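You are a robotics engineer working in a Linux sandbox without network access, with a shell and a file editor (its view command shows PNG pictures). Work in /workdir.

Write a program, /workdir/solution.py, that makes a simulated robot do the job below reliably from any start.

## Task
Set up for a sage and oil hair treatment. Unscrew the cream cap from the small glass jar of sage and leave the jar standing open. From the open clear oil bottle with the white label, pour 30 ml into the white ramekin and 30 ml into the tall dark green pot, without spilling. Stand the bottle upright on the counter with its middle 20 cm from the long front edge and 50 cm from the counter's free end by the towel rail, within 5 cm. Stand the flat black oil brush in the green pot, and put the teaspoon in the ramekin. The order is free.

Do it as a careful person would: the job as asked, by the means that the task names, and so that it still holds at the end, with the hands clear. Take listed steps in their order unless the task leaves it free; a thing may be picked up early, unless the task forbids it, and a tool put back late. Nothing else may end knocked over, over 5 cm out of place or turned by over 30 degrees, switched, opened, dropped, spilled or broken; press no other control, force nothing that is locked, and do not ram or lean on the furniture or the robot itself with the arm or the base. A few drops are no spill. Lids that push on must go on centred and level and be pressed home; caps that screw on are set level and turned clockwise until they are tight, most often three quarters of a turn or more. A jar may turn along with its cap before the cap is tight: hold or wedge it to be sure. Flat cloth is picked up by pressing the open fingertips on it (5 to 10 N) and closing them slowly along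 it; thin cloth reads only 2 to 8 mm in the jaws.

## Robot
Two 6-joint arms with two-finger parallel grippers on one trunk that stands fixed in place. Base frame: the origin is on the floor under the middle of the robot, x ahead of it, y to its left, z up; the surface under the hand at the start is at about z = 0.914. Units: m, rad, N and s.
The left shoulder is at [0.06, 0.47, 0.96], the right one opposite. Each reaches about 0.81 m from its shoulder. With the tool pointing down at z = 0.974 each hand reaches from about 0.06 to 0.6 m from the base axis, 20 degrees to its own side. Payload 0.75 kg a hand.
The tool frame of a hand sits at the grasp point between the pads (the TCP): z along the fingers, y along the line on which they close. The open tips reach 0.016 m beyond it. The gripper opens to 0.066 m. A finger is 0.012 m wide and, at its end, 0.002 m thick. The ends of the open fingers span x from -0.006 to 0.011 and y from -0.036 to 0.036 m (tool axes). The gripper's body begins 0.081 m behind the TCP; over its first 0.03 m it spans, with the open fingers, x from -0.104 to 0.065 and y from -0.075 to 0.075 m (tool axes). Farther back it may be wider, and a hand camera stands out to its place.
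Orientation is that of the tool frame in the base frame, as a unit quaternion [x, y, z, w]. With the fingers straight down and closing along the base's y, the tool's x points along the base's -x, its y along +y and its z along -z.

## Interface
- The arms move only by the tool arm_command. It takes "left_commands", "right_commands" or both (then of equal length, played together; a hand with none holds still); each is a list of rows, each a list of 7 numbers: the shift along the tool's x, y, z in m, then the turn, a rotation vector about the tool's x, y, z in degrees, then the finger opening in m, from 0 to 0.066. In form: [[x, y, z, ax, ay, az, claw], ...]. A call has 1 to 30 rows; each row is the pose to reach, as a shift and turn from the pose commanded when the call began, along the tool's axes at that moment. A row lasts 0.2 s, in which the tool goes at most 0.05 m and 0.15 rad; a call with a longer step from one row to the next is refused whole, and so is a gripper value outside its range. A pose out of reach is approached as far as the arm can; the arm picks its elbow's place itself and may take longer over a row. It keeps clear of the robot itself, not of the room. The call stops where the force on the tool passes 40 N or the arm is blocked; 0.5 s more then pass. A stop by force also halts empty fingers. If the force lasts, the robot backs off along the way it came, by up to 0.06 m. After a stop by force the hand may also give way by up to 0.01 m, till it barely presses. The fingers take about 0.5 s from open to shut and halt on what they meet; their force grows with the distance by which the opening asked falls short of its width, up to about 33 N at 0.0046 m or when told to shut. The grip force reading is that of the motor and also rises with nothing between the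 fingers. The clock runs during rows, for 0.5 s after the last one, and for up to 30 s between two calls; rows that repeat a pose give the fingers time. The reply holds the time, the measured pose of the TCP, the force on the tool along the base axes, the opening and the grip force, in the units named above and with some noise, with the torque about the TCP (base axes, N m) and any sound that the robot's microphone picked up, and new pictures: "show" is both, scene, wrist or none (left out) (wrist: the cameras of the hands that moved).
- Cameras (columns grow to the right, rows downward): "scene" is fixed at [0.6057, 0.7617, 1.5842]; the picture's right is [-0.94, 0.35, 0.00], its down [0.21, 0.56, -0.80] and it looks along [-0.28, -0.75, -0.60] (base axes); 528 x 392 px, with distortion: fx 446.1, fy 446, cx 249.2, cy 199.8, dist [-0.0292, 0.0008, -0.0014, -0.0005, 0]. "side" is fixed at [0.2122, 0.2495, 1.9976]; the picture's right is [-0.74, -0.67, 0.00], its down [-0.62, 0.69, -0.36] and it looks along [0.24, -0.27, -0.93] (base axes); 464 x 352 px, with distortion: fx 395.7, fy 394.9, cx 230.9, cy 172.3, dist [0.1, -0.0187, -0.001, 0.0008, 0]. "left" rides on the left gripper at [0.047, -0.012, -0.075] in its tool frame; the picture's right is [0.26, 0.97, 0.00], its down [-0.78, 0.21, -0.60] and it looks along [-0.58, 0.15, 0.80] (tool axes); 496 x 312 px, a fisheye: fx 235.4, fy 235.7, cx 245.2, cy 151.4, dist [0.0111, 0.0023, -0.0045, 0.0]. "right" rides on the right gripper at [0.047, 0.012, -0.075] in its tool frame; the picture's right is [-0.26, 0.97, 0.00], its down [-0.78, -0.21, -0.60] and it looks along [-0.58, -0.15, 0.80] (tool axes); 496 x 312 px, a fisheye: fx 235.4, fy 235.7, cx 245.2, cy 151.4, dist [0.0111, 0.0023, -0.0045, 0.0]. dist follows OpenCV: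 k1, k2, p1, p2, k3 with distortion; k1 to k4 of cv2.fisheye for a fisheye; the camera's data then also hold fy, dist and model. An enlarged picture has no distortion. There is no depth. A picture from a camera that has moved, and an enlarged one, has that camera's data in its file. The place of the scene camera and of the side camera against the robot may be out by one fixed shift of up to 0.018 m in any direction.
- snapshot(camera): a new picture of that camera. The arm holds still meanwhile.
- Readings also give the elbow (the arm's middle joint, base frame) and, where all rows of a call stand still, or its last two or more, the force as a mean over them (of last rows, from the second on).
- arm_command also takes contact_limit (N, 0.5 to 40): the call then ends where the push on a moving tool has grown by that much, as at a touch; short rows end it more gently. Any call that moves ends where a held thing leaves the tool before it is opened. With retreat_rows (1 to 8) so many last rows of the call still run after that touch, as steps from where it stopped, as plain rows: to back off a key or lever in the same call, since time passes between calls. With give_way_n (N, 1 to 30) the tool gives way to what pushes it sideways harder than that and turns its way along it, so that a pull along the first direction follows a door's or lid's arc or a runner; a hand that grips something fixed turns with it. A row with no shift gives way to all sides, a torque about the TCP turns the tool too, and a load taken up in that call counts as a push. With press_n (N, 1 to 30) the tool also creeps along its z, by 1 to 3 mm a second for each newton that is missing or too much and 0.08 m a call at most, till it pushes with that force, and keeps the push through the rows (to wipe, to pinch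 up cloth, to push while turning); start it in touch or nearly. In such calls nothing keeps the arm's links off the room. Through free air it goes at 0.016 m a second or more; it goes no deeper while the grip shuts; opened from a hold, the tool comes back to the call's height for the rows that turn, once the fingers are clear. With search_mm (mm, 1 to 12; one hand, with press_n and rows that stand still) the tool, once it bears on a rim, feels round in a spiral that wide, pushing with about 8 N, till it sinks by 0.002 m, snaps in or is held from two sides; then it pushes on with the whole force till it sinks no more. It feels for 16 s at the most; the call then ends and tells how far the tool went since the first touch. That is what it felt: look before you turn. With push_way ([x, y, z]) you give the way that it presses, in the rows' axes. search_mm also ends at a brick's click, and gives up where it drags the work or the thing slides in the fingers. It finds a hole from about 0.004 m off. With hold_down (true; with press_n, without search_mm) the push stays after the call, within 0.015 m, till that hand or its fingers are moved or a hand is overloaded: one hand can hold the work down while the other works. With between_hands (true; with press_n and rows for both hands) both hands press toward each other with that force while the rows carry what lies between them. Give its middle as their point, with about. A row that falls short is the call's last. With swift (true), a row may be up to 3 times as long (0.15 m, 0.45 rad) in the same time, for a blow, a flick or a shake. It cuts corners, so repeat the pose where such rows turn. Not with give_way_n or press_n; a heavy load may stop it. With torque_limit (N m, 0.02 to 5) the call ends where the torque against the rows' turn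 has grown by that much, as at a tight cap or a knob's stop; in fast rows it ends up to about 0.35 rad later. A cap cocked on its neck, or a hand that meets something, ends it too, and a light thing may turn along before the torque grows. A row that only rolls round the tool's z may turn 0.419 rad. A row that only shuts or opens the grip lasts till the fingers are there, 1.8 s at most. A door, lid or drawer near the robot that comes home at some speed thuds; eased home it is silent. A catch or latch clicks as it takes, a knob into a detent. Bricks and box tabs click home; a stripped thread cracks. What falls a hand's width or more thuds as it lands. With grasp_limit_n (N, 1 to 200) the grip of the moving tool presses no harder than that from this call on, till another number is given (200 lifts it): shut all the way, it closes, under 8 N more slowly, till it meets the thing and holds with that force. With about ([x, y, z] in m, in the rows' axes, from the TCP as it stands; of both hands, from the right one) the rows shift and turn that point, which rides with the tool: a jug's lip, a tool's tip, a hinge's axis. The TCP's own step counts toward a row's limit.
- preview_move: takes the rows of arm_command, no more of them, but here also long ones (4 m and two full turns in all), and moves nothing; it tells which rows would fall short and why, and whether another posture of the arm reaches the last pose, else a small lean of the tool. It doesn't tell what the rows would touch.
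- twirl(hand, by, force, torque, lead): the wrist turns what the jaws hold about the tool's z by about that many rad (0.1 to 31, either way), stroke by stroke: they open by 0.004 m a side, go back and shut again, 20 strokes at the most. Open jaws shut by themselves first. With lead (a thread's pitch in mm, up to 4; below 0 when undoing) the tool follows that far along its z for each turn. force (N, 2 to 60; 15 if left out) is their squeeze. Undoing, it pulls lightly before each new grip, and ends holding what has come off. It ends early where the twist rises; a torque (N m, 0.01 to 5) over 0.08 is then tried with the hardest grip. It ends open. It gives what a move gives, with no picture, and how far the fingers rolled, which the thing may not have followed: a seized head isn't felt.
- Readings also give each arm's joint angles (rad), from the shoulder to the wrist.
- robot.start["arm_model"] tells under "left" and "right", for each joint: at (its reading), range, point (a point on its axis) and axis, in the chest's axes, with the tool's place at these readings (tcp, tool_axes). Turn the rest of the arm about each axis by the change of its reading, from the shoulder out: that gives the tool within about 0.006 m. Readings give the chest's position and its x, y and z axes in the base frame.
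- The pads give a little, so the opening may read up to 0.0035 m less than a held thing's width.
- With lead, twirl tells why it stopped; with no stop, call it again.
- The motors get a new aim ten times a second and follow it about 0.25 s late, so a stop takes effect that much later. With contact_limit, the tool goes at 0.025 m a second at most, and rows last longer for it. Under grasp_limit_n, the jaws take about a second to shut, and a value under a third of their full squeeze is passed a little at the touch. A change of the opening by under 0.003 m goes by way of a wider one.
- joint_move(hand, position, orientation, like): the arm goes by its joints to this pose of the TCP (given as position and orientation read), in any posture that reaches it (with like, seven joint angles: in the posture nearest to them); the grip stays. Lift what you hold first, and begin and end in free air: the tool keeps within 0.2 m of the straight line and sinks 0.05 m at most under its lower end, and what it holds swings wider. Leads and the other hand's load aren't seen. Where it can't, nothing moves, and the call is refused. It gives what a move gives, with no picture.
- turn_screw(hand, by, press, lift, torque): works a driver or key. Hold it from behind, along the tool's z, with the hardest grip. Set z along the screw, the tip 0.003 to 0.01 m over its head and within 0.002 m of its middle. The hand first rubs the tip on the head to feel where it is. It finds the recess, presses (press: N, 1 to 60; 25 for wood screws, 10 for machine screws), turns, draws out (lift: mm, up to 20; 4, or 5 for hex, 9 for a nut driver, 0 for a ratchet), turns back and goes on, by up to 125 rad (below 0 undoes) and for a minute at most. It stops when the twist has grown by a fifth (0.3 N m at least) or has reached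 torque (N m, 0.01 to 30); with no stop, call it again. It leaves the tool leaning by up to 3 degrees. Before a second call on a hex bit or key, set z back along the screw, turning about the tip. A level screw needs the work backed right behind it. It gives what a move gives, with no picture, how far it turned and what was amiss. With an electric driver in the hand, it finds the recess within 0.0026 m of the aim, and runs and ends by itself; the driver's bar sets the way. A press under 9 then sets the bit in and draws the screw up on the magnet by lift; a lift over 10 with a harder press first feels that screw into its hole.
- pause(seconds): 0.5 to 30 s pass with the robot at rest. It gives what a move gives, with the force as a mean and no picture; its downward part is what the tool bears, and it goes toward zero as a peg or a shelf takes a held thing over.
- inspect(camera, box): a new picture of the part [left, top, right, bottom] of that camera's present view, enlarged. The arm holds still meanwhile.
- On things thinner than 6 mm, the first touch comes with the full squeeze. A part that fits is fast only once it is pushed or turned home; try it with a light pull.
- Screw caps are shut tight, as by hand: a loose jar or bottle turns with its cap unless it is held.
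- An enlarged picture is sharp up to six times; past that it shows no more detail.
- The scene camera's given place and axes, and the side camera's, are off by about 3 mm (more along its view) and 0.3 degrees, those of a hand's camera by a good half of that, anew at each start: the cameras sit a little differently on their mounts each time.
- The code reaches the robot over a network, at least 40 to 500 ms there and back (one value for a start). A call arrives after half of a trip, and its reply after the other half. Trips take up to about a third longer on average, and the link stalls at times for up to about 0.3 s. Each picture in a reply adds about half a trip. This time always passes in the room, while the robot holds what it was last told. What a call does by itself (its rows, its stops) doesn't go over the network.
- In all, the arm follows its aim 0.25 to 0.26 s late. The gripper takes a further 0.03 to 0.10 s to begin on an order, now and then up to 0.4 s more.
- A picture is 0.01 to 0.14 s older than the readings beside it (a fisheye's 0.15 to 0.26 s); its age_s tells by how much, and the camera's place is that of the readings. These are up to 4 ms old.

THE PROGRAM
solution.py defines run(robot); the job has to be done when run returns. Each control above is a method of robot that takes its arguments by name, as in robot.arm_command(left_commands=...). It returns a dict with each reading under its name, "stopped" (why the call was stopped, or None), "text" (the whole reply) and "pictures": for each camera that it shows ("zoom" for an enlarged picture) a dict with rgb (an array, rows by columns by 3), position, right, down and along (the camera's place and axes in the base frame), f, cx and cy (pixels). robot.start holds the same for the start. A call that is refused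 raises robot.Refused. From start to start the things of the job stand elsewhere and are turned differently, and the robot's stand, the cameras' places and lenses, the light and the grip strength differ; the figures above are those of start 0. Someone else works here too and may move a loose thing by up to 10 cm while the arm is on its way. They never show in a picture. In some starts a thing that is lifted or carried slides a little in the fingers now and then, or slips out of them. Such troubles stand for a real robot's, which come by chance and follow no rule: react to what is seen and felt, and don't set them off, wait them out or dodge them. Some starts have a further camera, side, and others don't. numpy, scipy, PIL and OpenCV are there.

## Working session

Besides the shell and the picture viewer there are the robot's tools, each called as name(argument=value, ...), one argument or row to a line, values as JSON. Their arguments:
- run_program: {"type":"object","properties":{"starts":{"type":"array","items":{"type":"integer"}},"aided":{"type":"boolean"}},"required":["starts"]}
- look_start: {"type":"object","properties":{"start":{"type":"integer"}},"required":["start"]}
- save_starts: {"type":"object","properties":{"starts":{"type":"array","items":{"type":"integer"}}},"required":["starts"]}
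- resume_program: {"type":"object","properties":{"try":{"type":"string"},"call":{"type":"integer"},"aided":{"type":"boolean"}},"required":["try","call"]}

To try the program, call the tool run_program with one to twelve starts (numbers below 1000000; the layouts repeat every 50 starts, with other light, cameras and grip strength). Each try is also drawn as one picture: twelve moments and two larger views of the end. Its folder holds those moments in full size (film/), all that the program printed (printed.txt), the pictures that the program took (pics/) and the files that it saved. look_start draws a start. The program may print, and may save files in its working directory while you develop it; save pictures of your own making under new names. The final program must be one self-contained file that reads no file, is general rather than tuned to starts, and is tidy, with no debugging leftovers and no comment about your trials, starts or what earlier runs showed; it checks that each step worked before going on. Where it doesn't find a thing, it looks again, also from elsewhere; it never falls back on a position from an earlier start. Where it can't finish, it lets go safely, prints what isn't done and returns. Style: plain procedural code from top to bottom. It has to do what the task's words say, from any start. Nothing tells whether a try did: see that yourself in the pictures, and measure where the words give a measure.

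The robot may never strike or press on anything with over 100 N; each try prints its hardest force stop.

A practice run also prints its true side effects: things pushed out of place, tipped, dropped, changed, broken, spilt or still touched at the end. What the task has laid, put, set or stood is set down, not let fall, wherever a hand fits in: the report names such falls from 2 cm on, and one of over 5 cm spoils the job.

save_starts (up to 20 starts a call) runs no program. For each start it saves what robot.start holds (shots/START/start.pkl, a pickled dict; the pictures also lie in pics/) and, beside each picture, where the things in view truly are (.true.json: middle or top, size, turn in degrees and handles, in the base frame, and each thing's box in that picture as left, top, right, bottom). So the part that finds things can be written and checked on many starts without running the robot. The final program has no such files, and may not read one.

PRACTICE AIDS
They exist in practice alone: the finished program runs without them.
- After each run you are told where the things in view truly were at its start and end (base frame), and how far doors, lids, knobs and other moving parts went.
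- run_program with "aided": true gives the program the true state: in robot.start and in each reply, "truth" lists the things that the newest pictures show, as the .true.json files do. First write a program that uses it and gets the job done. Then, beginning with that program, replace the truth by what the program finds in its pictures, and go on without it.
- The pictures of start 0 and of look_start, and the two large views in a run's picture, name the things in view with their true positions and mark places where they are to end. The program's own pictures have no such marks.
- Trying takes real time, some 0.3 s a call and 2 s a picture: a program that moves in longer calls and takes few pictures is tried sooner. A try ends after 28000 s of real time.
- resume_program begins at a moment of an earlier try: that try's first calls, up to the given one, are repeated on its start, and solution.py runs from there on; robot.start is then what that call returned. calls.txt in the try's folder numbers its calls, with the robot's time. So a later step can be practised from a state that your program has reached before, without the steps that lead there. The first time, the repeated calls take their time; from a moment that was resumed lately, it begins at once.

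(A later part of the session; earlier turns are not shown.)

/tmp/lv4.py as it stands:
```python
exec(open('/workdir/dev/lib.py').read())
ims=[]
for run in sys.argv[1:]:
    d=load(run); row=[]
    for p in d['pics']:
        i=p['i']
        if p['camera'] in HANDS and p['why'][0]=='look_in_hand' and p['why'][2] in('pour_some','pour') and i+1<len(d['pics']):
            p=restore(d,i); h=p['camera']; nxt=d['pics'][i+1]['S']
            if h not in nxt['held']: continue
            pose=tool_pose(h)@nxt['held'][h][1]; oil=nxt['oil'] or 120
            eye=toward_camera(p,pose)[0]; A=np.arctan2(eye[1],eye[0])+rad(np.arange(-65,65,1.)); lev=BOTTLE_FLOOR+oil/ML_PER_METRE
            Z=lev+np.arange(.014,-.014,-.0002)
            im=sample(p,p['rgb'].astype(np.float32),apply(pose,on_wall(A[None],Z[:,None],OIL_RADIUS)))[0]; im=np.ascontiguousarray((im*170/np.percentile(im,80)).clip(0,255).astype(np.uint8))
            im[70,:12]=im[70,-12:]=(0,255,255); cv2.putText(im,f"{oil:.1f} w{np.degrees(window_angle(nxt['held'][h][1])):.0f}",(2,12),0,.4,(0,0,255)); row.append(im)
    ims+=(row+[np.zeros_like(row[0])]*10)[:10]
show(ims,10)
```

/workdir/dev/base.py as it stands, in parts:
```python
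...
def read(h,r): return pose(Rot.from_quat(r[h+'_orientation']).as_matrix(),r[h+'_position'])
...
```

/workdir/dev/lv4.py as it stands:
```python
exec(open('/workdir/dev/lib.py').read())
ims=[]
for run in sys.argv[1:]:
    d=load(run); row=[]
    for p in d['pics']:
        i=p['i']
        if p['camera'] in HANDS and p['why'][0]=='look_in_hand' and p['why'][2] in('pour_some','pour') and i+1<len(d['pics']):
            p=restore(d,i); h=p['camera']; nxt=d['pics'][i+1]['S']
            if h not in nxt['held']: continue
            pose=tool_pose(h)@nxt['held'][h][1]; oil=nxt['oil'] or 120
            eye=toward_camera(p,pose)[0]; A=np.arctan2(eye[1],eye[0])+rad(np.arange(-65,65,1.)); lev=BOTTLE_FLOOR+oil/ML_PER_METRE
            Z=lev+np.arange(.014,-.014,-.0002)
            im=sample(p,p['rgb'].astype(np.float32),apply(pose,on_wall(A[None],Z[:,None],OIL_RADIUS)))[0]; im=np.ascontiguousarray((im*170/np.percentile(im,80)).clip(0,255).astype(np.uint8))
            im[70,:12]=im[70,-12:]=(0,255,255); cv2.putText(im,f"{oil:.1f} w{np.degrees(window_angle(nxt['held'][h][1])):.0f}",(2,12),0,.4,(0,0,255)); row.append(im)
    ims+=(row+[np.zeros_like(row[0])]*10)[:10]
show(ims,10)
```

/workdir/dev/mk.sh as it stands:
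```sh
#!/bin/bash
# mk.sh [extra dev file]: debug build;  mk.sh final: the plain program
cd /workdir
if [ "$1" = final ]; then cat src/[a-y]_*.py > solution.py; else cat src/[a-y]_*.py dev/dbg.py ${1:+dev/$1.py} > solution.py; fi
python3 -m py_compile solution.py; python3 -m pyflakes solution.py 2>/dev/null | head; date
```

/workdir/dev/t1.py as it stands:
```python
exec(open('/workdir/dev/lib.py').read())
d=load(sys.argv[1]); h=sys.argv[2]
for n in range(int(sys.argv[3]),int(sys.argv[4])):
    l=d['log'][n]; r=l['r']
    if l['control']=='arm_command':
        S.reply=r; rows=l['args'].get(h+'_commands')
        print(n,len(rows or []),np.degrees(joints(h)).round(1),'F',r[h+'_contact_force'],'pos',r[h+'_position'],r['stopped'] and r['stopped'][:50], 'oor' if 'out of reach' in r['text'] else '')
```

```bash
cd /workdir; bash dev/mk.sh; python -c "import ast;ast.parse(open('solution.py').read())"; cat dev/judge.py; df -h . | tail -1
```

```text
# judge.py prefix : end state of aided runs from the logged truth, with the notable trace lines
exec(open('/workdir/dev/lib.py').read())
import re
for run in sorted(glob.glob(f'/workdir/runs/{sys.argv[1]}*')):
    if not os.path.exists(run+'/log.pkl'): print(run,'no log'); continue
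    d=pickle.load(open(run+'/log.pkl','rb')); T={t['name']:t for t in d['start'].get('truth',[])}; T0=dict(T)
    for l in d['log']: T.update({t['name']:t for t in l['r'].get('truth') or []})
    c=lambda k,T=T: np.array(T[TN[k]]['centre']); e=T['counter front']['top']
    F=max(norm(l['r'][h+'_contact_force']) for l in d['log'] for h in HANDS if 'left_position' in l['r'])
    print(run[14:],'bottle %.0f tilt %s | brush %.0f z%.3f | spoon %.0f z%.3f | cap z%.3f | jar %.0f | F %.0f |'%(norm(c('bottle')[:2]-[e[0]+.065,e[1]+.28])*1e3,T[TN['bottle']].get('tilt'),norm((c('brush')-c('pot'))[:2])*1e3,c('brush')[2],norm((c('spoon')-c('ramekin'))[:2])*1e3,c('spoon')[2],c('cap')[2],norm(c('jar')-c('jar',T0))*1e3,F),{k:round(float(v),1) for k,v in d['S']['poured'].items()},'side' in d['S']['fixed'])
    for l in open(run+'/trace.txt'):
        if re.search(r'PRINT (?!All done)|SEARCH|MOVED|LEVEL None|BRISTLES False|Traceback|REPLY',l): print('     ',l.strip()[:170])
/dev/vda        252G  6.4G   75G   8% /
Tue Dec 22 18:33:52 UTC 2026
```

run_program(
  starts=[262,263,264,265,279,280,281],
  aided=true,
)

```text
start 262: the program ran to its end; ended at 768 s after 444 calls; force stops 0; side effects: none; picture: runs/018_start262/film.png
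truly, at the start (base frame, m): sage jar middle [0.422, -0.349, 0.961], turned -157.0 degrees; coconut oil bottle middle [0.504, -0.153, 0.984], turned 139.0 degrees; oil dish middle [0.503, -0.041, 0.937], turned -125.0 degrees; brush pot middle [0.446, 0.118, 0.964], turned 37.0 degrees; counter front top [0.435, -0.45, 0.914], turned -180.0 degrees; oil brush middle [0.489, 0.232, 0.918], turned -161.0 degrees; teaspoon middle [0.338, -0.054, 0.921], turned -99.0 degrees; spice jar lid middle [0.422, -0.349, 1.005], turned -157.0 degrees
truly, at the end (base frame, m): sage jar middle [0.42, -0.351, 0.961], turned -167.0 degrees; coconut oil bottle middle [0.499, -0.173, 0.984], turned 131.0 degrees; oil dish middle [0.503, -0.041, 0.937], turned -124.0 degrees; brush pot middle [0.446, 0.118, 0.964], turned 37.0 degrees; counter front top [0.435, -0.45, 0.914], turned -180.0 degrees; oil brush middle [0.466, 0.129, 1.013], turned -151.0 degrees; teaspoon middle [0.509, -0.009, 0.956], turned -99.0 degrees; spice jar lid middle [0.386, -0.172, 0.922], turned 136.0 degrees
truly, parts that move: black clip lever turns from 0 (shut) to 34 (open) degrees: -0 at the start, -0 to -0 on the way, -0 at the end; pink clip lever turns from 0 (shut) to 34 (open) degrees: -0 at the start, -0 to -0 on the way, -0 at the end; teal clip lever turns from 0 (shut) to 34 (open) degrees: -0 at the start, -0 to -0 on the way, -0 at the end; brown claw clip wing turns from 0 (shut) to 58 (open) degrees: -0 at the start, -0 to -0 on the way, -0 at the end; top end chest drawer slides from 0 (shut) to 455 (open) mm: 0 at the start, 0 to 0 on the way, 0 at the end; curling iron clamp turns from 0 (shut) to 24 (open) degrees: -0 at the start, -0 to -0 on the way, -0 at the end; second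 end chest drawer slides from 0 (shut) to 455 (open) mm: 0 at the start, 0 to 0 on the way, 0 at the end; curling iron dial turns from 0 (shut) to 240 (open) degrees: 0 at the start, 0 to 0 on the way, 0 at the end
While trying to pour 30 ml into the pot: the oil's level does not show.
All done.

start 263: the program ran to its end; ended at 885 s after 494 calls; force stops 0; side effects: none; picture: runs/018_start263/film.png
truly, at the start (base frame, m): sage jar middle [0.389, -0.13, 0.961], turned -160.0 degrees; coconut oil bottle middle [0.49, -0.15, 0.984], turned -4.0 degrees; oil dish middle [0.502, 0.003, 0.937], turned 3.0 degrees; brush pot middle [0.535, 0.126, 0.964], turned -69.0 degrees; counter front top [0.435, -0.4, 0.914], turned -180.0 degrees; oil brush middle [0.41, 0.262, 0.918], turned 174.0 degrees; teaspoon middle [0.351, 0.169, 0.921], turned 34.0 degrees; spice jar lid middle [0.389, -0.13, 1.005], turned -160.0 degrees
truly, at the end (base frame, m): sage jar middle [0.388, -0.131, 0.961], turned -150.0 degrees; coconut oil bottle middle [0.499, -0.118, 0.984], turned 178.0 degrees; oil dish middle [0.503, -0.002, 0.937], turned 6.0 degrees; brush pot middle [0.535, 0.126, 0.964], turned -69.0 degrees; counter front top [0.435, -0.4, 0.914], turned -180.0 degrees; oil brush middle [0.556, 0.136, 1.013], turned -155.0 degrees; teaspoon middle [0.522, -0.031, 0.957], turned 118.0 degrees; spice jar lid middle [0.418, -0.213, 0.922], turned 152.0 degrees
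truly, parts that move: black clip lever turns from 0 (shut) to 34 (open) degrees: -0 at the start, -0 to -0 on the way, -0 at the end; teal clip lever turns from 0 (shut) to 34 (open) degrees: -0 at the start, -0 to -0 on the way, -0 at the end; brown claw clip wing turns from 0 (shut) to 58 (open) degrees: -0 at the start, -0 to -0 on the way, -0 at the end; top end chest drawer slides from 0 (shut) to 455 (open) mm: 0 at the start, 0 to 0 on the way, 0 at the end; pink clip lever turns from 0 (shut) to 34 (open) degrees: -0 at the start, -0 to -0 on the way, -0 at the end; curling iron clamp turns from 0 (shut) to 24 (open) degrees: -0 at the start, -0 to -0 on the way, -0 at the end; second end chest drawer slides from 0 (shut) to 455 (open) mm: 0 at the start, 0 to 0 on the way, 0 at the end; curling iron dial turns from 0 (shut) to 240 (open) degrees: 0 at the start, 0 to 0 on the way, 0 at the end
All done.

start 264: the program ran to its end; ended at 758 s after 426 calls; force stops 0; side effects: none; picture: runs/018_start264/film.png
truly, at the start (base frame, m): sage jar middle [0.594, -0.267, 0.961], turned 7.0 degrees; coconut oil bottle middle [0.544, -0.156, 0.984], turned 94.0 degrees; oil dish middle [0.609, 0.009, 0.937], turned 95.0 degrees; brush pot middle [0.514, 0.125, 0.964], turned -112.0 degrees; counter front top [0.485, -0.45, 0.914], turned -180.0 degrees; oil brush middle [0.495, 0.231, 0.918], turned -165.0 degrees; teaspoon middle [0.475, -0.058, 0.921], turned 92.0 degrees; spice jar lid middle [0.594, -0.267, 1.005], turned 7.0 degrees
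truly, at the end (base frame, m): sage jar middle [0.597, -0.268, 0.961], turned 18.0 degrees; coconut oil bottle middle [0.548, -0.164, 0.984], turned -24.0 degrees; oil dish middle [0.609, 0.009, 0.937], turned 95.0 degrees; brush pot middle [0.514, 0.125, 0.964], turned -112.0 degrees; counter front top [0.485, -0.45, 0.914], turned -180.0 degrees; oil brush middle [0.535, 0.135, 1.013], turned -156.0 degrees; teaspoon middle [0.598, 0.037, 0.955], turned -53.0 degrees; spice jar lid middle [0.437, -0.202, 0.922], turned -21.0 degrees
truly, parts that move: black clip lever turns from 0 (shut) to 34 (open) degrees: -0 at the start, -0 to -0 on the way, -0 at the end; pink clip lever turns from 0 (shut) to 34 (open) degrees: -0 at the start, -0 to -0 on the way, -0 at the end; teal clip lever turns from 0 (shut) to 34 (open) degrees: -0 at the start, -0 to -0 on the way, -0 at the end; brown claw clip wing turns from 0 (shut) to 58 (open) degrees: -0 at the start, -0 to -0 on the way, -0 at the end; top end chest drawer slides from 0 (shut) to 455 (open) mm: 0 at the start, 0 to 0 on the way, 0 at the end; curling iron clamp turns from 0 (shut) to 24 (open) degrees: -0 at the start, -0 to -0 on the way, -0 at the end; second end chest drawer slides from 0 (shut) to 455 (open) mm: 0 at the start, 0 to 0 on the way, 0 at the end; curling iron dial turns from 0 (shut) to 240 (open) degrees: 0 at the start, 0 to 0 on the way, 0 at the end
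All done.

start 265: the program ran to its end; ended at 667 s after 395 calls; force stops 1, the hardest at 40 N; side effects: none; picture: runs/018_start265/film.png
truly, at the start (base frame, m): sage jar middle [0.512, -0.35, 0.961], turned 45.0 degrees; coconut oil bottle middle [0.447, -0.158, 0.984], turned 64.0 degrees; oil dish middle [0.508, -0.056, 0.937], turned -86.0 degrees; brush pot middle [0.49, 0.064, 0.964], turned 126.0 degrees; counter front top [0.385, -0.5, 0.914], turned -180.0 degrees; oil brush middle [0.466, 0.147, 0.918], turned 0.0 degrees; teaspoon middle [0.308, -0.055, 0.921], turned 81.0 degrees; spice jar lid middle [0.512, -0.35, 1.005], turned 45.0 degrees; pink clip lever middle [0.62, -0.35, 0.929], turned to -0.0 degrees (shut 0.0, open 34.0); elastic hair tie middle [0.634, -0.441, 0.916]; hair lock middle [0.71, -0.507, 1.224]; hair lock middle [0.71, -0.517, 1.217]; hair lock middle [0.71, -0.528, 1.212]; sectioning clip middle [0.62, -0.35, 0.922], turned -172.0 degrees; hair lock middle [0.71, -0.539, 1.208]; hair lock middle [0.71, -0.55, 1.213]
truly, at the end (base frame, m): sage jar middle [0.514, -0.349, 0.961], turned 42.0 degrees; coconut oil bottle middle [0.451, -0.223, 0.984], turned 33.0 degrees; oil dish middle [0.508, -0.056, 0.937], turned -86.0 degrees; brush pot middle [0.49, 0.064, 0.964], turned 126.0 degrees; counter front top [0.385, -0.5, 0.914], turned -180.0 degrees; oil brush middle [0.486, 0.042, 1.013], turned 80.0 degrees; teaspoon middle [0.482, -0.032, 0.957], turned -39.0 degrees
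truly, parts that move: pink clip lever turns from 0 (shut) to 34 (open) degrees: -0 at the start, -0 to -0 on the way, -0 at the end; black clip lever turns from 0 (shut) to 34 (open) degrees: -0 at the start, -0 to -0 on the way, -0 at the end; teal clip lever turns from 0 (shut) to 34 (open) degrees: -0 at the start, -0 to -0 on the way, -0 at the end; curling iron clamp turns from 0 (shut) to 24 (open) degrees: -0 at the start, -0 to -0 on the way, -0 at the end; curling iron dial turns from 0 (shut) to 240 (open) degrees: 0 at the start, 0 to 0 on the way, 0 at the end; second end chest drawer slides from 0 (shut) to 455 (open) mm: 0 at the start, 0 to 0 on the way, 0 at the end; brown claw clip wing turns from 0 (shut) to 58 (open) degrees: -0 at the start, -0 to -0 on the way, -0 at the end; top end chest drawer slides from 0 (shut) to 455 (open) mm: 0 at the start, 0 to 0 on the way, 0 at the end
All done.

start 279: the program ran to its end; ended at 656 s after 442 calls; force stops 1, the hardest at 40 N; side effects: none; picture: runs/018_start279/film.png
truly, at the start (base frame, m): sage jar middle [0.444, -0.188, 0.961], turned -57.0 degrees; coconut oil bottle middle [0.544, -0.191, 0.984], turned -150.0 degrees; oil dish middle [0.612, 0.009, 0.937], turned -29.0 degrees; brush pot middle [0.469, 0.036, 0.964], turned -5.0 degrees; counter front top [0.485, -0.45, 0.914], turned -180.0 degrees; oil brush middle [0.47, 0.184, 0.918], turned 2.0 degrees; teaspoon middle [0.397, 0.069, 0.921], turned 88.0 degrees; spice jar lid middle [0.444, -0.188, 1.005], turned -57.0 degrees
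truly, at the end (base frame, m): sage jar middle [0.444, -0.19, 0.961], turned -57.0 degrees; coconut oil bottle middle [0.547, -0.169, 0.984], turned -152.0 degrees; oil dish middle [0.612, 0.009, 0.937], turned -29.0 degrees; brush pot middle [0.469, 0.036, 0.964], turned -5.0 degrees; counter front top [0.485, -0.45, 0.914], turned -180.0 degrees; oil brush middle [0.467, 0.013, 1.013], turned 85.0 degrees; teaspoon middle [0.584, 0.014, 0.955], turned 1.0 degrees; spice jar lid middle [0.411, -0.265, 0.922], turned -102.0 degrees
truly, parts that move: black clip lever turns from 0 (shut) to 34 (open) degrees: -0 at the start, -0 to -0 on the way, -0 at the end; pink clip lever turns from 0 (shut) to 34 (open) degrees: -0 at the start, -0 to -0 on the way, -0 at the end; teal clip lever turns from 0 (shut) to 34 (open) degrees: -0 at the start, -0 to -0 on the way, -0 at the end; brown claw clip wing turns from 0 (shut) to 58 (open) degrees: -0 at the start, -0 to -0 on the way, -0 at the end; top end chest drawer slides from 0 (shut) to 455 (open) mm: 0 at the start, 0 to 0 on the way, 0 at the end; curling iron clamp turns from 0 (shut) to 24 (open) degrees: -0 at the start, -0 to -0 on the way, -0 at the end
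All done.

start 280: the program ran to its end; ended at 762 s after 445 calls; force stops 0; side effects: none; picture: runs/018_start280/film.png
truly, at the start (base frame, m): sage jar middle [0.347, -0.169, 0.961], turned -99.0 degrees; coconut oil bottle middle [0.442, -0.111, 0.984], turned 77.0 degrees; oil dish middle [0.446, 0.065, 0.937], turned 3.0 degrees; brush pot middle [0.495, 0.164, 0.964], turned -93.0 degrees; counter front top [0.385, -0.4, 0.914], turned -180.0 degrees; oil brush middle [0.42, 0.25, 0.918], turned 0.0 degrees; teaspoon middle [0.305, 0.177, 0.921], turned -165.0 degrees; spice jar lid middle [0.347, -0.169, 1.005], turned -99.0 degrees; hair lock middle [0.71, -0.461, 1.213]; hair lock middle [0.71, -0.472, 1.214]; hair lock middle [0.71, -0.45, 1.213]; hair lock middle [0.71, -0.439, 1.208]; hair lock middle [0.71, -0.483, 1.218]; hair lock middle [0.71, -0.428, 1.212]; hair lock middle [0.71, -0.493, 1.222]; hair lock middle [0.71, -0.417, 1.217]
truly, at the end (base frame, m): sage jar middle [0.346, -0.17, 0.961], turned -100.0 degrees; coconut oil bottle middle [0.442, -0.126, 0.984], turned 71.0 degrees; oil dish middle [0.446, 0.065, 0.937], turned 3.0 degrees; brush pot middle [0.495, 0.164, 0.964], turned -93.0 degrees; counter front top [0.385, -0.4, 0.914], turned -180.0 degrees; oil brush middle [0.498, 0.141, 1.013], turned 98.0 degrees; teaspoon middle [0.477, 0.056, 0.956], turned 159.0 degrees; spice jar lid middle [0.31, -0.24, 0.922], turned -157.0 degrees
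truly, parts that move: pink clip lever turns from 0 (shut) to 34 (open) degrees: -0 at the start, -0 to -0 on the way, -0 at the end; black clip lever turns from 0 (shut) to 34 (open) degrees: -0 at the start, -0 to -0 on the way, -0 at the end; teal clip lever turns from 0 (shut) to 34 (open) degrees: -0 at the start, -0 to -0 on the way, -0 at the end; brown claw clip wing turns from 0 (shut) to 58 (open) degrees: -0 at the start, -0 to -0 on the way, -0 at the end; curling iron clamp turns from 0 (shut) to 24 (open) degrees: -0 at the start, -0 to -0 on the way, -0 at the end; curling iron dial turns from 0 (shut) to 240 (open) degrees: 0 at the start, 0 to 0 on the way, 0 at the end; top end chest drawer slides from 0 (shut) to 455 (open) mm: 0 at the start, 0 to 0 on the way, 0 at the end
All done.

start 281: the program ran to its end; ended at 596 s after 429 calls; force stops 1, the hardest at 40 N; side effects: none; picture: runs/018_start281/film.png
truly, at the start (base frame, m): sage jar middle [0.576, -0.236, 0.961], turned 119.0 degrees; coconut oil bottle middle [0.599, -0.022, 0.984], turned -151.0 degrees; oil dish middle [0.64, 0.104, 0.937], turned 21.0 degrees; brush pot middle [0.644, 0.22, 0.964], turned 175.0 degrees; counter front top [0.535, -0.35, 0.914], turned -180.0 degrees; oil brush middle [0.597, 0.311, 0.918], turned -13.0 degrees; teaspoon middle [0.53, 0.166, 0.921], turned -96.0 degrees; spice jar lid middle [0.576, -0.236, 1.005], turned 119.0 degrees
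truly, at the end (base frame, m): sage jar middle [0.576, -0.236, 0.961], turned 119.0 degrees; coconut oil bottle middle [0.599, -0.078, 0.984], turned 117.0 degrees; oil dish middle [0.64, 0.104, 0.937], turned 21.0 degrees; brush pot middle [0.644, 0.22, 0.964], turned 175.0 degrees; counter front top [0.535, -0.35, 0.914], turned -180.0 degrees; oil brush middle [0.656, 0.199, 1.017], turned 121.0 degrees; teaspoon middle [0.609, 0.105, 0.956], turned 1.0 degrees; spice jar lid middle [0.491, -0.228, 0.922], turned 65.0 degrees
truly, parts that move: pink clip lever turns from 0 (shut) to 34 (open) degrees: -0 at the start, -0 to -0 on the way, -0 at the end; black clip lever turns from 0 (shut) to 34 (open) degrees: -0 at the start, -0 to -0 on the way, -0 at the end; teal clip lever turns from 0 (shut) to 34 (open) degrees: -0 at the start, -0 to -0 on the way, -0 at the end; brown claw clip wing turns from 0 (shut) to 58 (open) degrees: -0 at the start, -0 to -0 on the way, -0 at the end; top end chest drawer slides from 0 (shut) to 455 (open) mm: 0 at the start, 0 to 0 on the way, 0 at the end; curling iron clamp turns from 0 (shut) to 24 (open) degrees: -0 at the start, -0 to -0 on the way, -0 at the end; second end chest drawer slides from 0 (shut) to 455 (open) mm: 0 at the start, 0 to 0 on the way, 0 at the end; curling iron dial turns from 0 (shut) to 240 (open) degrees: 0 at the start, 0 to 0 on the way, 0 at the end
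All done.
```

```bash
cd /workdir; python dev/judge.py 018; grep -h POURED runs/018*/trace.txt | cut -c1-110; python dev/lv4.py $(ls runs | grep ^018)
```

```text
018_start262 bottle 3 tilt 0 | brush 23 z1.013 | spoon 33 z0.956 | cap z0.922 | jar 3 | F 29 | {'ramekin': 32.9, 'pot': 30.5} True
      [97 p45 t195] PRINT While trying to pour 30 ml into the pot: the oil's level does not show.
018_start263 bottle 2 tilt 0 | brush 23 z1.013 | spoon 35 z0.957 | cap z0.922 | jar 1 | F 29 | {'ramekin': 29.5, 'pot': 30.9} False
018_start264 bottle 6 tilt 0 | brush 23 z1.013 | spoon 30 z0.955 | cap z0.922 | jar 3 | F 36 | {'ramekin': 29.6, 'pot': 28.8} False
018_start265 bottle 3 tilt 0 | brush 22 z1.013 | spoon 35 z0.957 | cap z0.922 | jar 2 | F 39 | {'ramekin': 29.8, 'pot': 29.2} True
      [174 p74 t334] REPLY arm_command stopped in row 1 (right hand): the force on the tool passed its limit at 40 N (the readings are from after the stop); the commanded pose 
018_start279 bottle 3 tilt 0 | brush 23 z1.013 | spoon 28 z0.955 | cap z0.922 | jar 2 | F 35 | {'ramekin': 29.7, 'pot': 30.1} True
      [96 p44 t182] REPLY arm_command stopped in row 3 (right hand): the force on the tool passed its limit at 40 N (the readings are from after the stop); the commanded pose i
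      [154 p65 t283] REPLY arm_command right hand out of reach, approached as far as the arm can: row 14 (row 14: the arm can't take that pose from this posture; short by 0.005
      [170 p68 t309] REPLY arm_command right hand out of reach, approached as far as the arm can: row 17 (row 17: the arm can't take that pose from this posture; short by 0.009
      [171 p68 t310] REPLY arm_command right hand out of reach, approached as far as the arm can: row 3 (row 3: the arm can't take that pose from this posture; short by 0.006 m
018_start280 bottle 10 tilt 0 | brush 23 z1.013 | spoon 32 z0.956 | cap z0.922 | jar 1 | F 34 | {'ramekin': 32.0, 'pot': 31.6} True
018_start281 bottle 8 tilt 0 | brush 24 z1.017 | spoon 31 z0.956 | cap z0.922 | jar 0 | F 38 | {'ramekin': 29.6, 'pot': 29.6} False
      [161 p58 t263] REPLY arm_command stopped in row 1 (left hand): the force on the tool passed its limit at 40 N (the readings are from after the stop); the commanded pose i
[73 p33 t152] POURED ramekin want 18.6 got 19.0 sum 19.0 left 100.5 e 0.02 miss 3.3
[81 p36 t168] POURED ramekin want 7.2 got 9.3 sum 28.4 left 91.1 e 0.22 miss 1.9
[89 p39 t186] POURED ramekin want 1.6 got 4.5 sum 32.9 left 86.6 e 0.62 miss 6.3
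[158 p64 t292] POURED pot want 18.6 got 13.8 sum 13.8 left 72.7 e 0.26 miss 2.3
[166 p67 t310] POURED pot want 10.3 got 8.1 sum 21.9 left 64.6 e 0.04 miss 1.7
[174 p70 t327] POURED pot want 5.4 got 4.4 sum 26.4 left 60.1 e -0.08 miss 1.2
[182 p73 t346] POURED pot want 2.8 got 1.1 sum 27.4 left 59.1 e -0.34 miss 1.1
[190 p76 t365] POURED pot want 2.1 got 3.1 sum 30.5 left 56.0 e -0.20 miss 1.2
[100 p35 t206] POURED ramekin want 18.6 got 19.0 sum 19.0 left 101.1 e 0.02 miss 3.3
[107 p37 t223] POURED ramekin want 7.2 got 8.4 sum 27.5 left 92.7 e 0.14 miss 3.5
[114 p39 t238] POURED ramekin want 2.1 got 2.0 sum 29.5 left 90.7 e 0.12 miss 4.1
[199 p60 t370] POURED pot want 18.6 got 15.8 sum 15.8 left 74.1 e -0.08 miss 3.1
[206 p62 t388] POURED pot want 9.1 got 7.4 sum 23.2 left 66.7 e -0.26 miss 3.1
[213 p64 t404] POURED pot want 4.7 got 4.7 sum 27.8 left 62.1 e -0.26 miss 1.9
[220 p66 t420] POURED pot want 1.9 got 0.1 sum 27.9 left 62.0 e -0.58 miss 0.9
[227 p68 t438] POURED pot want 1.9 got 3.0 sum 30.9 left 59.0 e -0.40 miss 0.9
[92 p35 t186] POURED ramekin want 18.6 got 14.3 sum 14.3 left 106.2 e -0.32 miss 3.5
[99 p37 t201] POURED ramekin want 10.0 got 8.6 sum 22.9 left 97.5 e -0.46 miss 2.4
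[106 p39 t217] POURED ramekin want 4.8 got 3.0 sum 26.0 left 94.5 e -0.70 miss 3.0
[113 p41 t232] POURED ramekin want 3.0 got 1.3 sum 27.3 left 93.2 e -0.98 miss 0.9
[120 p43 t247] POURED ramekin want 2.2 got 2.4 sum 29.6 left 90.8 e -1.00 miss 4.1
[134 p49 t272] POURED pot want 18.6 got 15.3 sum 15.3 left 75.4 e -1.24 miss 4.6
[141 p51 t289] POURED pot want 9.4 got 7.3 sum 22.6 left 68.1 e -1.48 miss 3.8
[148 p53 t305] POURED pot want 5.0 got 3.1 sum 25.8 left 65.0 e -1.74 miss 4.4
[155 p55 t321] POURED pot want 3.1 got 3.0 sum 28.8 left 61.9 e -1.76 miss 4.4
[72 p33 t146] POURED ramekin want 18.6 got 17.1 sum 17.1 left 102.4 e -0.10 miss 2.9
[80 p36 t162] POURED ramekin want 8.3 got 7.3 sum 24.4 left 95.1 e -0.20 miss 3.0
[88 p39 t177] POURED ramekin want 4.0 got 5.4 sum 29.8 left 89.7 e -0.02 miss 2.5
[104 p48 t206] POURED pot want 18.6 got 15.8 sum 15.8 left 73.7 e -0.22 miss 3.1
[112 p51 t223] POURED pot want 9.1 got 7.8 sum 23.7 left 65.9 e -0.36 miss 3.0
[120 p54 t240] POURED pot want 4.4 got 3.4 sum 27.1 left 62.5 e -0.50 miss 2.9
[128 p57 t256] POURED pot want 2.3 got 2.1 sum 29.2 left 60.4 e -0.54 miss 1.8
[69 p33 t137] POURED ramekin want 18.6 got 16.6 sum 16.6 left 103.5 e -0.14 miss 4.2
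[77 p36 t151] POURED ramekin want 8.6 got 7.1 sum 23.8 left 96.4 e -0.28 miss 3.7
[85 p39 t166] POURED ramekin want 4.3 got 3.8 sum 27.5 left 92.6 e -0.36 miss 3.2
[93 p42 t180] POURED ramekin want 2.1 got 2.2 sum 29.7 left 90.4 e -0.34 miss 3.1
[119 p51 t214] POURED pot want 18.6 got 15.1 sum 15.1 left 75.2 e -0.60 miss 2.7
[127 p54 t230] POURED pot want 9.6 got 8.1 sum 23.2 left 67.2 e -0.76 miss 3.7
[135 p57 t246] POURED pot want 4.7 got 4.6 sum 27.8 left 62.5 e -0.76 miss 3.1
[143 p60 t261] POURED pot want 1.9 got 0.6 sum 28.4 left 62.0 e -1.00 miss 3.2
[151 p63 t278] POURED pot want 1.6 got 1.7 sum 30.1 left 60.2 e -0.98 miss 3.8
[72 p33 t144] POURED ramekin want 18.6 got 16.0 sum 16.0 left 103.8 e -0.18 miss 2.8
[80 p36 t160] POURED ramekin want 9.0 got 6.6 sum 22.6 left 97.2 e -0.44 miss 3.0
[88 p39 t176] POURED ramekin want 5.1 got 5.9 sum 28.4 left 91.4 e -0.34 miss 4.5
[96 p42 t191] POURED ramekin want 1.5 got 3.6 sum 32.0 left 87.8 e -0.06 miss 5.2
[165 p69 t293] POURED pot want 18.6 got 18.5 sum 18.5 left 70.7 e -0.06 miss 0.8
[173 p72 t311] POURED pot want 7.5 got 6.2 sum 24.7 left 64.6 e -0.22 miss 2.2
[181 p75 t329] POURED pot want 3.8 got 2.8 sum 27.4 left 61.8 e -0.36 miss 3.4
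[189 p78 t350] POURED pot want 2.1 got 0.2 sum 27.6 left 61.6 e -0.68 miss 3.5
[197 p81 t368] POURED pot want 2.0 got 4.0 sum 31.6 left 57.6 e -0.42 miss 7.9
[111 p40 t172] POURED ramekin want 18.6 got 12.0 sum 12.0 left 107.9 e -0.56 miss 1.0
[118 p42 t186] POURED ramekin want 11.4 got 9.5 sum 21.5 left 98.4 e -0.74 miss 1.6
[125 p44 t200] POURED ramekin want 5.7 got 5.3 sum 26.7 left 93.1 e -0.80 miss 2.6
[132 p46 t214] POURED ramekin want 2.6 got 2.8 sum 29.6 left 90.3 e -0.76 miss 2.2
[149 p53 t240] POURED pot want 18.6 got 22.8 sum 22.8 left 68.0 e -0.54 miss 4.5
[156 p55 t255] POURED pot want 4.9 got 6.8 sum 29.6 left 61.2 e -0.32 miss 5.7
```

View /workdir/v/a.png

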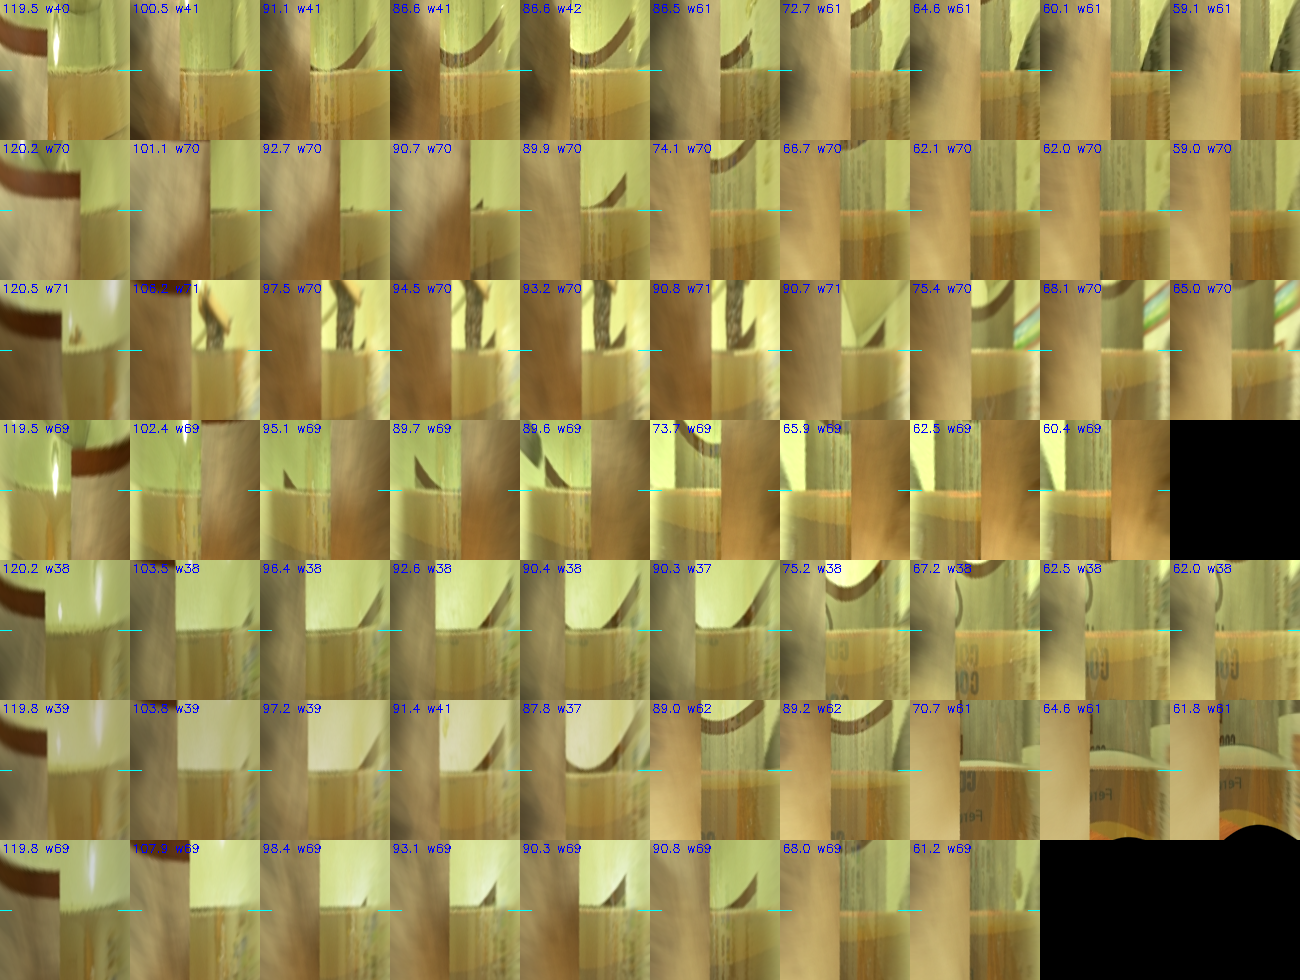

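```bash
cd /workdir; grep -E "^\[(9[0-7]) " runs/018_start262/trace.txt | cut -c1-200; python dev/t1.py 018_start265 right 168 180;  grep -E "^\[(16[5-9]|17[0-9]) " runs/018_start265/trace.txt | grep -v "   fit"| cut -c1-160; python dev/t1.py 018_start279 right 91 103;  grep -E "^\[(9[3-9]|10[0-5]) " runs/018_start279/trace.txt | grep -v "   fit"| cut -c1-160; python dev/t1.py 018_start281 left 154 166;  grep -E "^\[(15[6-9]|16[0-6]) " runs/018_start281/trace.txt | grep -v "   fit"| cut -c1-160; grep -E "BRISTLES|LEAN" runs/018_start281/trace.txt
```

```text
[93 p42 t191]    fit label 0.929 0.162 d[0.4, 0.1, -0.0] r[0.0, -0.2, 0.3]
[93 p42 t191] in_hand right bottle d[-0.0, -0.0, 0.0] r[-0.0, 0.0, -0.0] gap 0.0429 true[4, 2, 2] yaw2 tilt0/0
[95 p44 t191]    fit pot [43, 44, 42] 0.466 1 d[-3.4, 1.3, 0.0] r[0.0, 0.0, 0.0]
[95 p44 t191]    fit pot [43, 44, 42] 0.47 1 d[0.0, -1.0, 0.0] r[0.0, 0.0, 0.0]
[95 p44 t191] check_place pot d[-3.4, 1.3, 0.0] r[0.0, 0.0, 0.0] true[5, 0, 0] yaw-37 tilt0/0
[95 p44 t191] reach right [[49, 30, 69, 72, 46, -83], [53, 41, 54, 68, 44, 26]]
[97 p45 t195]    fit label 0.984 0.629 d[-0.8, -0.2, 0.8] r[-0.1, -0.1, 0.3]
[97 p45 t195]    fit bottle [45] 0.924 1 d[-1.6, -1.4, 0.8] r[-0.5, 0.4, 0.9]
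[97 p45 t195]    fit bottle [45] 0.923 1 d[0.1, 0.0, 0.0] r[0.0, -0.1, -0.1]
[97 p45 t195]    fit label 0.985 0.194 d[0.8, 1.2, -0.1] r[0.5, -0.4, -0.5]
[97 p45 t195] in_hand right bottle d[-0.8, -0.2, 0.8] r[-0.1, -0.1, 0.3] gap 0.0429 true[4, 3, 2] yaw3 tilt0/0
[97 p45 t195] LEVEL 0.058 0.0544 0.0617 window 41.8
[97 p45 t195] PRINT While trying to pour 30 ml into the pot: the oil's level does not show.
168 1 [37.9 44.8 31.9 34.8 86.  82.2] F [-26.5, -20.2, -10.8] pos [0.4614, -0.0138, 1.0434] None 
172 1 [37.7 44.5 35.9 35.  83.7 81.5] F [30.2, 23.6, 7.2] pos [0.4629, -0.0146, 1.0255] None 
173 1 [37.7 44.1 36.5 34.9 83.5 81.5] F [-9.8, -7.7, -4.7] pos [0.4624, -0.0152, 1.0262] stopped in row 1 (right hand): the force on the to 
174 1 [37.9 43.9 34.8 34.8 84.  81.8] F [0.8, 0.1, -8.3] pos [0.4619, -0.0134, 1.0372] None 
175 1 [38.  42.6 36.7 34.8 84.  81.3] F [29.5, 23.8, 8.1] pos [0.4575, -0.0162, 1.0401] None 
176 1 [37.7 42.4 36.  34.9 83.9 80.7] F [-20.0, -13.7, -8.7] pos [0.46, -0.0166, 1.0459] None 
177 1 [37.7 43.2 34.8 34.9 84.  81.7] F [-26.3, -19.9, -11.3] pos [0.4627, -0.0153, 1.0452] None 
178 1 [37.8 43.5 35.3 34.8 84.2 81.8] F [4.8, 3.1, 5.8] pos [0.4612, -0.0155, 1.039] None 
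179 6 [37.9 42.2 46.9 35.6 76.4 76.2] F [28.6, 21.0, 5.0] pos [0.4605, -0.0154, 0.9906] None 
[170 p71 t330]   reg right 0.92 533 [ 3.2 -1.  -2.5] [-0.1  0.  -0.3]
[170 p72 t330] in_hand right spoon d[0.0, 0.0, 0.0] r[0.0, -0.0, 0.0] gap 0.0074 true[-1, -1, 1] yaw-0 tilt35/37
[172 p74 t330] check_place ramekin d[-0.2, 0.5, 0.0] r[0.0, 0.0, 0.0] true[-1, 1, 0] yaw86 tilt0/0
[172 p74 t330] reach right [[38, 43, 36, 35, 84, 81], [38, 41, 49, 36, 75, 75]]
[174 p74 t334] REPLY arm_command stopped in row 1 (right hand): the force on the tool passed its limit at 40 N (the readings are from after the stop); the comma
95 13 [ 49.7  55.2  38.4 -69.3  66.6  82.9] F [-21.8, -25.2, -2.5] pos [0.614, -0.081, 0.9936] stopped in row 3 (right hand): the force on the to 
96 22 [ 69.5  36.3  61.2 -71.4  82.7  93.4] F [10.1, 24.8, -1.4] pos [0.4251, -0.0299, 1.0615] None 
97 1 [ 69.6  35.3  60.2 -71.5  82.7  92.6] F [0.1, -2.3, -9.7] pos [0.4245, -0.0295, 1.0767] None 
98 1 [ 69.6  35.3  59.9 -70.9  82.7  92.8] F [4.8, 11.9, 3.2] pos [0.4241, -0.0291, 1.0759] None 
99 1 [ 69.6  35.4  60.  -70.8  82.6  92.9] F [-3.5, -11.3, -0.4] pos [0.424, -0.029, 1.0749] None 
[93 p42 t180] in_hand right bottle d[0.0, 0.0, 0.0] r[0.0, 0.0, -0.0] gap 0.0435 true[-1, -6, 0] yaw3 tilt0/1
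[93 p42 t180] LEVEL 0.0604 0.0542 0.0629 window 37.9
[93 p42 t180] POURED ramekin want 2.1 got 2.2 sum 29.7 left 90.4 e -0.34 miss 3.1
[93 p42 t180] ===== pour 30 ml into the pot
[96 p44 t182] REPLY arm_command stopped in row 3 (right hand): the force on the tool passed its limit at 40 N (the readings are from after the stop); the comman
[101 p45 t190] in_hand right bottle d[0.0, 0.0, 0.0] r[0.0, 0.0, -0.0] gap 0.0435 true[-1, -3, 0] yaw2 tilt1/1
[103 p47 t190] check_place pot d[-1.2, -7.8, 0.0] r[0.0, 0.0, 0.0] true[0, -5, 0] yaw5 tilt0/0
[103 p47 t190] reach right [[69, 34, 63, -71, 83, 94], [63, 36, 64, -72, 76, -8]]
157 24 [-46.9  60.8  26.8  17.3  24.4 -19.2] F [-18.4, 23.1, -2.1] pos [0.6078, -0.0798, 0.9954] None 
160 1 [-47.1  60.1  31.7  19.6  20.8 -22.2] F [-17.8, 25.3, -1.7] pos [0.6047, -0.0807, 0.9762] stopped in row 1 (left hand): the force on the too 
161 4 [-47.2  60.1  30.3  20.   21.8 -22.7] F [0.2, 2.1, -8.9] pos [0.6056, -0.0808, 0.9849] None 
162 1 [-47.2  58.9  31.4  20.3  21.7 -23. ] F [22.5, -29.9, -3.9] pos [0.6042, -0.0794, 0.9917] None 
163 1 [-47.2  58.7  30.   19.6  21.7 -21.7] F [-13.7, 18.7, -4.6] pos [0.6047, -0.0809, 1.0062] None 
164 1 [-47.2  58.8  31.1  20.1  21.9 -22.4] F [-14.4, 20.0, -2.2] pos [0.6042, -0.0792, 0.9951] None 
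165 1 [-47.2  58.9  29.7  20.3  21.6 -23.1] F [-16.3, 23.1, -1.1] pos [0.6054, -0.0808, 1.0065] None 
[156 p55 t255] in_hand left bottle d[0.0, -0.0, -0.0] r[0.0, -0.0, 0.0] gap 0.0435 true[-2, -2, 1] yaw4 tilt0/1
[156 p55 t255] LEVEL 0.0424 0.0366 0.0479 window 69.4
[156 p55 t255] POURED pot want 4.9 got 6.8 sum 29.6 left 61.2 e -0.32 miss 5.7
[156 p55 t255] ===== stand the bottle at its place
[159 p57 t261] in_hand left bottle d[-0.2, -0.8, 0.2] r[0.2, -0.3, -0.4] gap 0.0435 true[-1, -1, 2] yaw3 tilt1/1
[160 p58 t261] reach left [[-47, 59, 31, 20, 22, -23], [-47, 60, 35, 26, 17, -29]]
[161 p58 t263] REPLY arm_command stopped in row 1 (left hand): the force on the tool passed its limit at 40 N (the readings are from after the stop); the comman
[220 p69 t336] LEAN spoon 0.938 1
[400 p115 t562] BRISTLES True d[-0.0, 0.3, 0.0] r[-0.0, 0.0, 0.5] true[2, -2, 0] yaw-0 tilt1/1 end [61. 66. 37.]
[406 p118 t572] BRISTLES True d[-0.0, -0.3, -0.3] r[0.0, 0.5, -0.5] true[-3, 2, -5] yaw-1 tilt80/80 end [ -1.   4. 116.]
[411 p120 t575] BRISTLES True d[0.0, 0.0, 0.0] r[0.0, -0.0, -0.0] true[-3, 2, -7] yaw-0 tilt79/79 end [ -4.   7. 115.]
[417 p121 t580] BRISTLES True d[-0.0, 0.3, -0.0] r[-0.0, 0.0, 0.5] true[-4, 1, -7] yaw4 tilt79/79 end [-6.  6. 81.]
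[424 p122 t595] LEAN brush 0.967 1
[426 p124 t595] LEAN spoon 0.938 1
[429 p127 t595] LEAN brush 0.968 1
```

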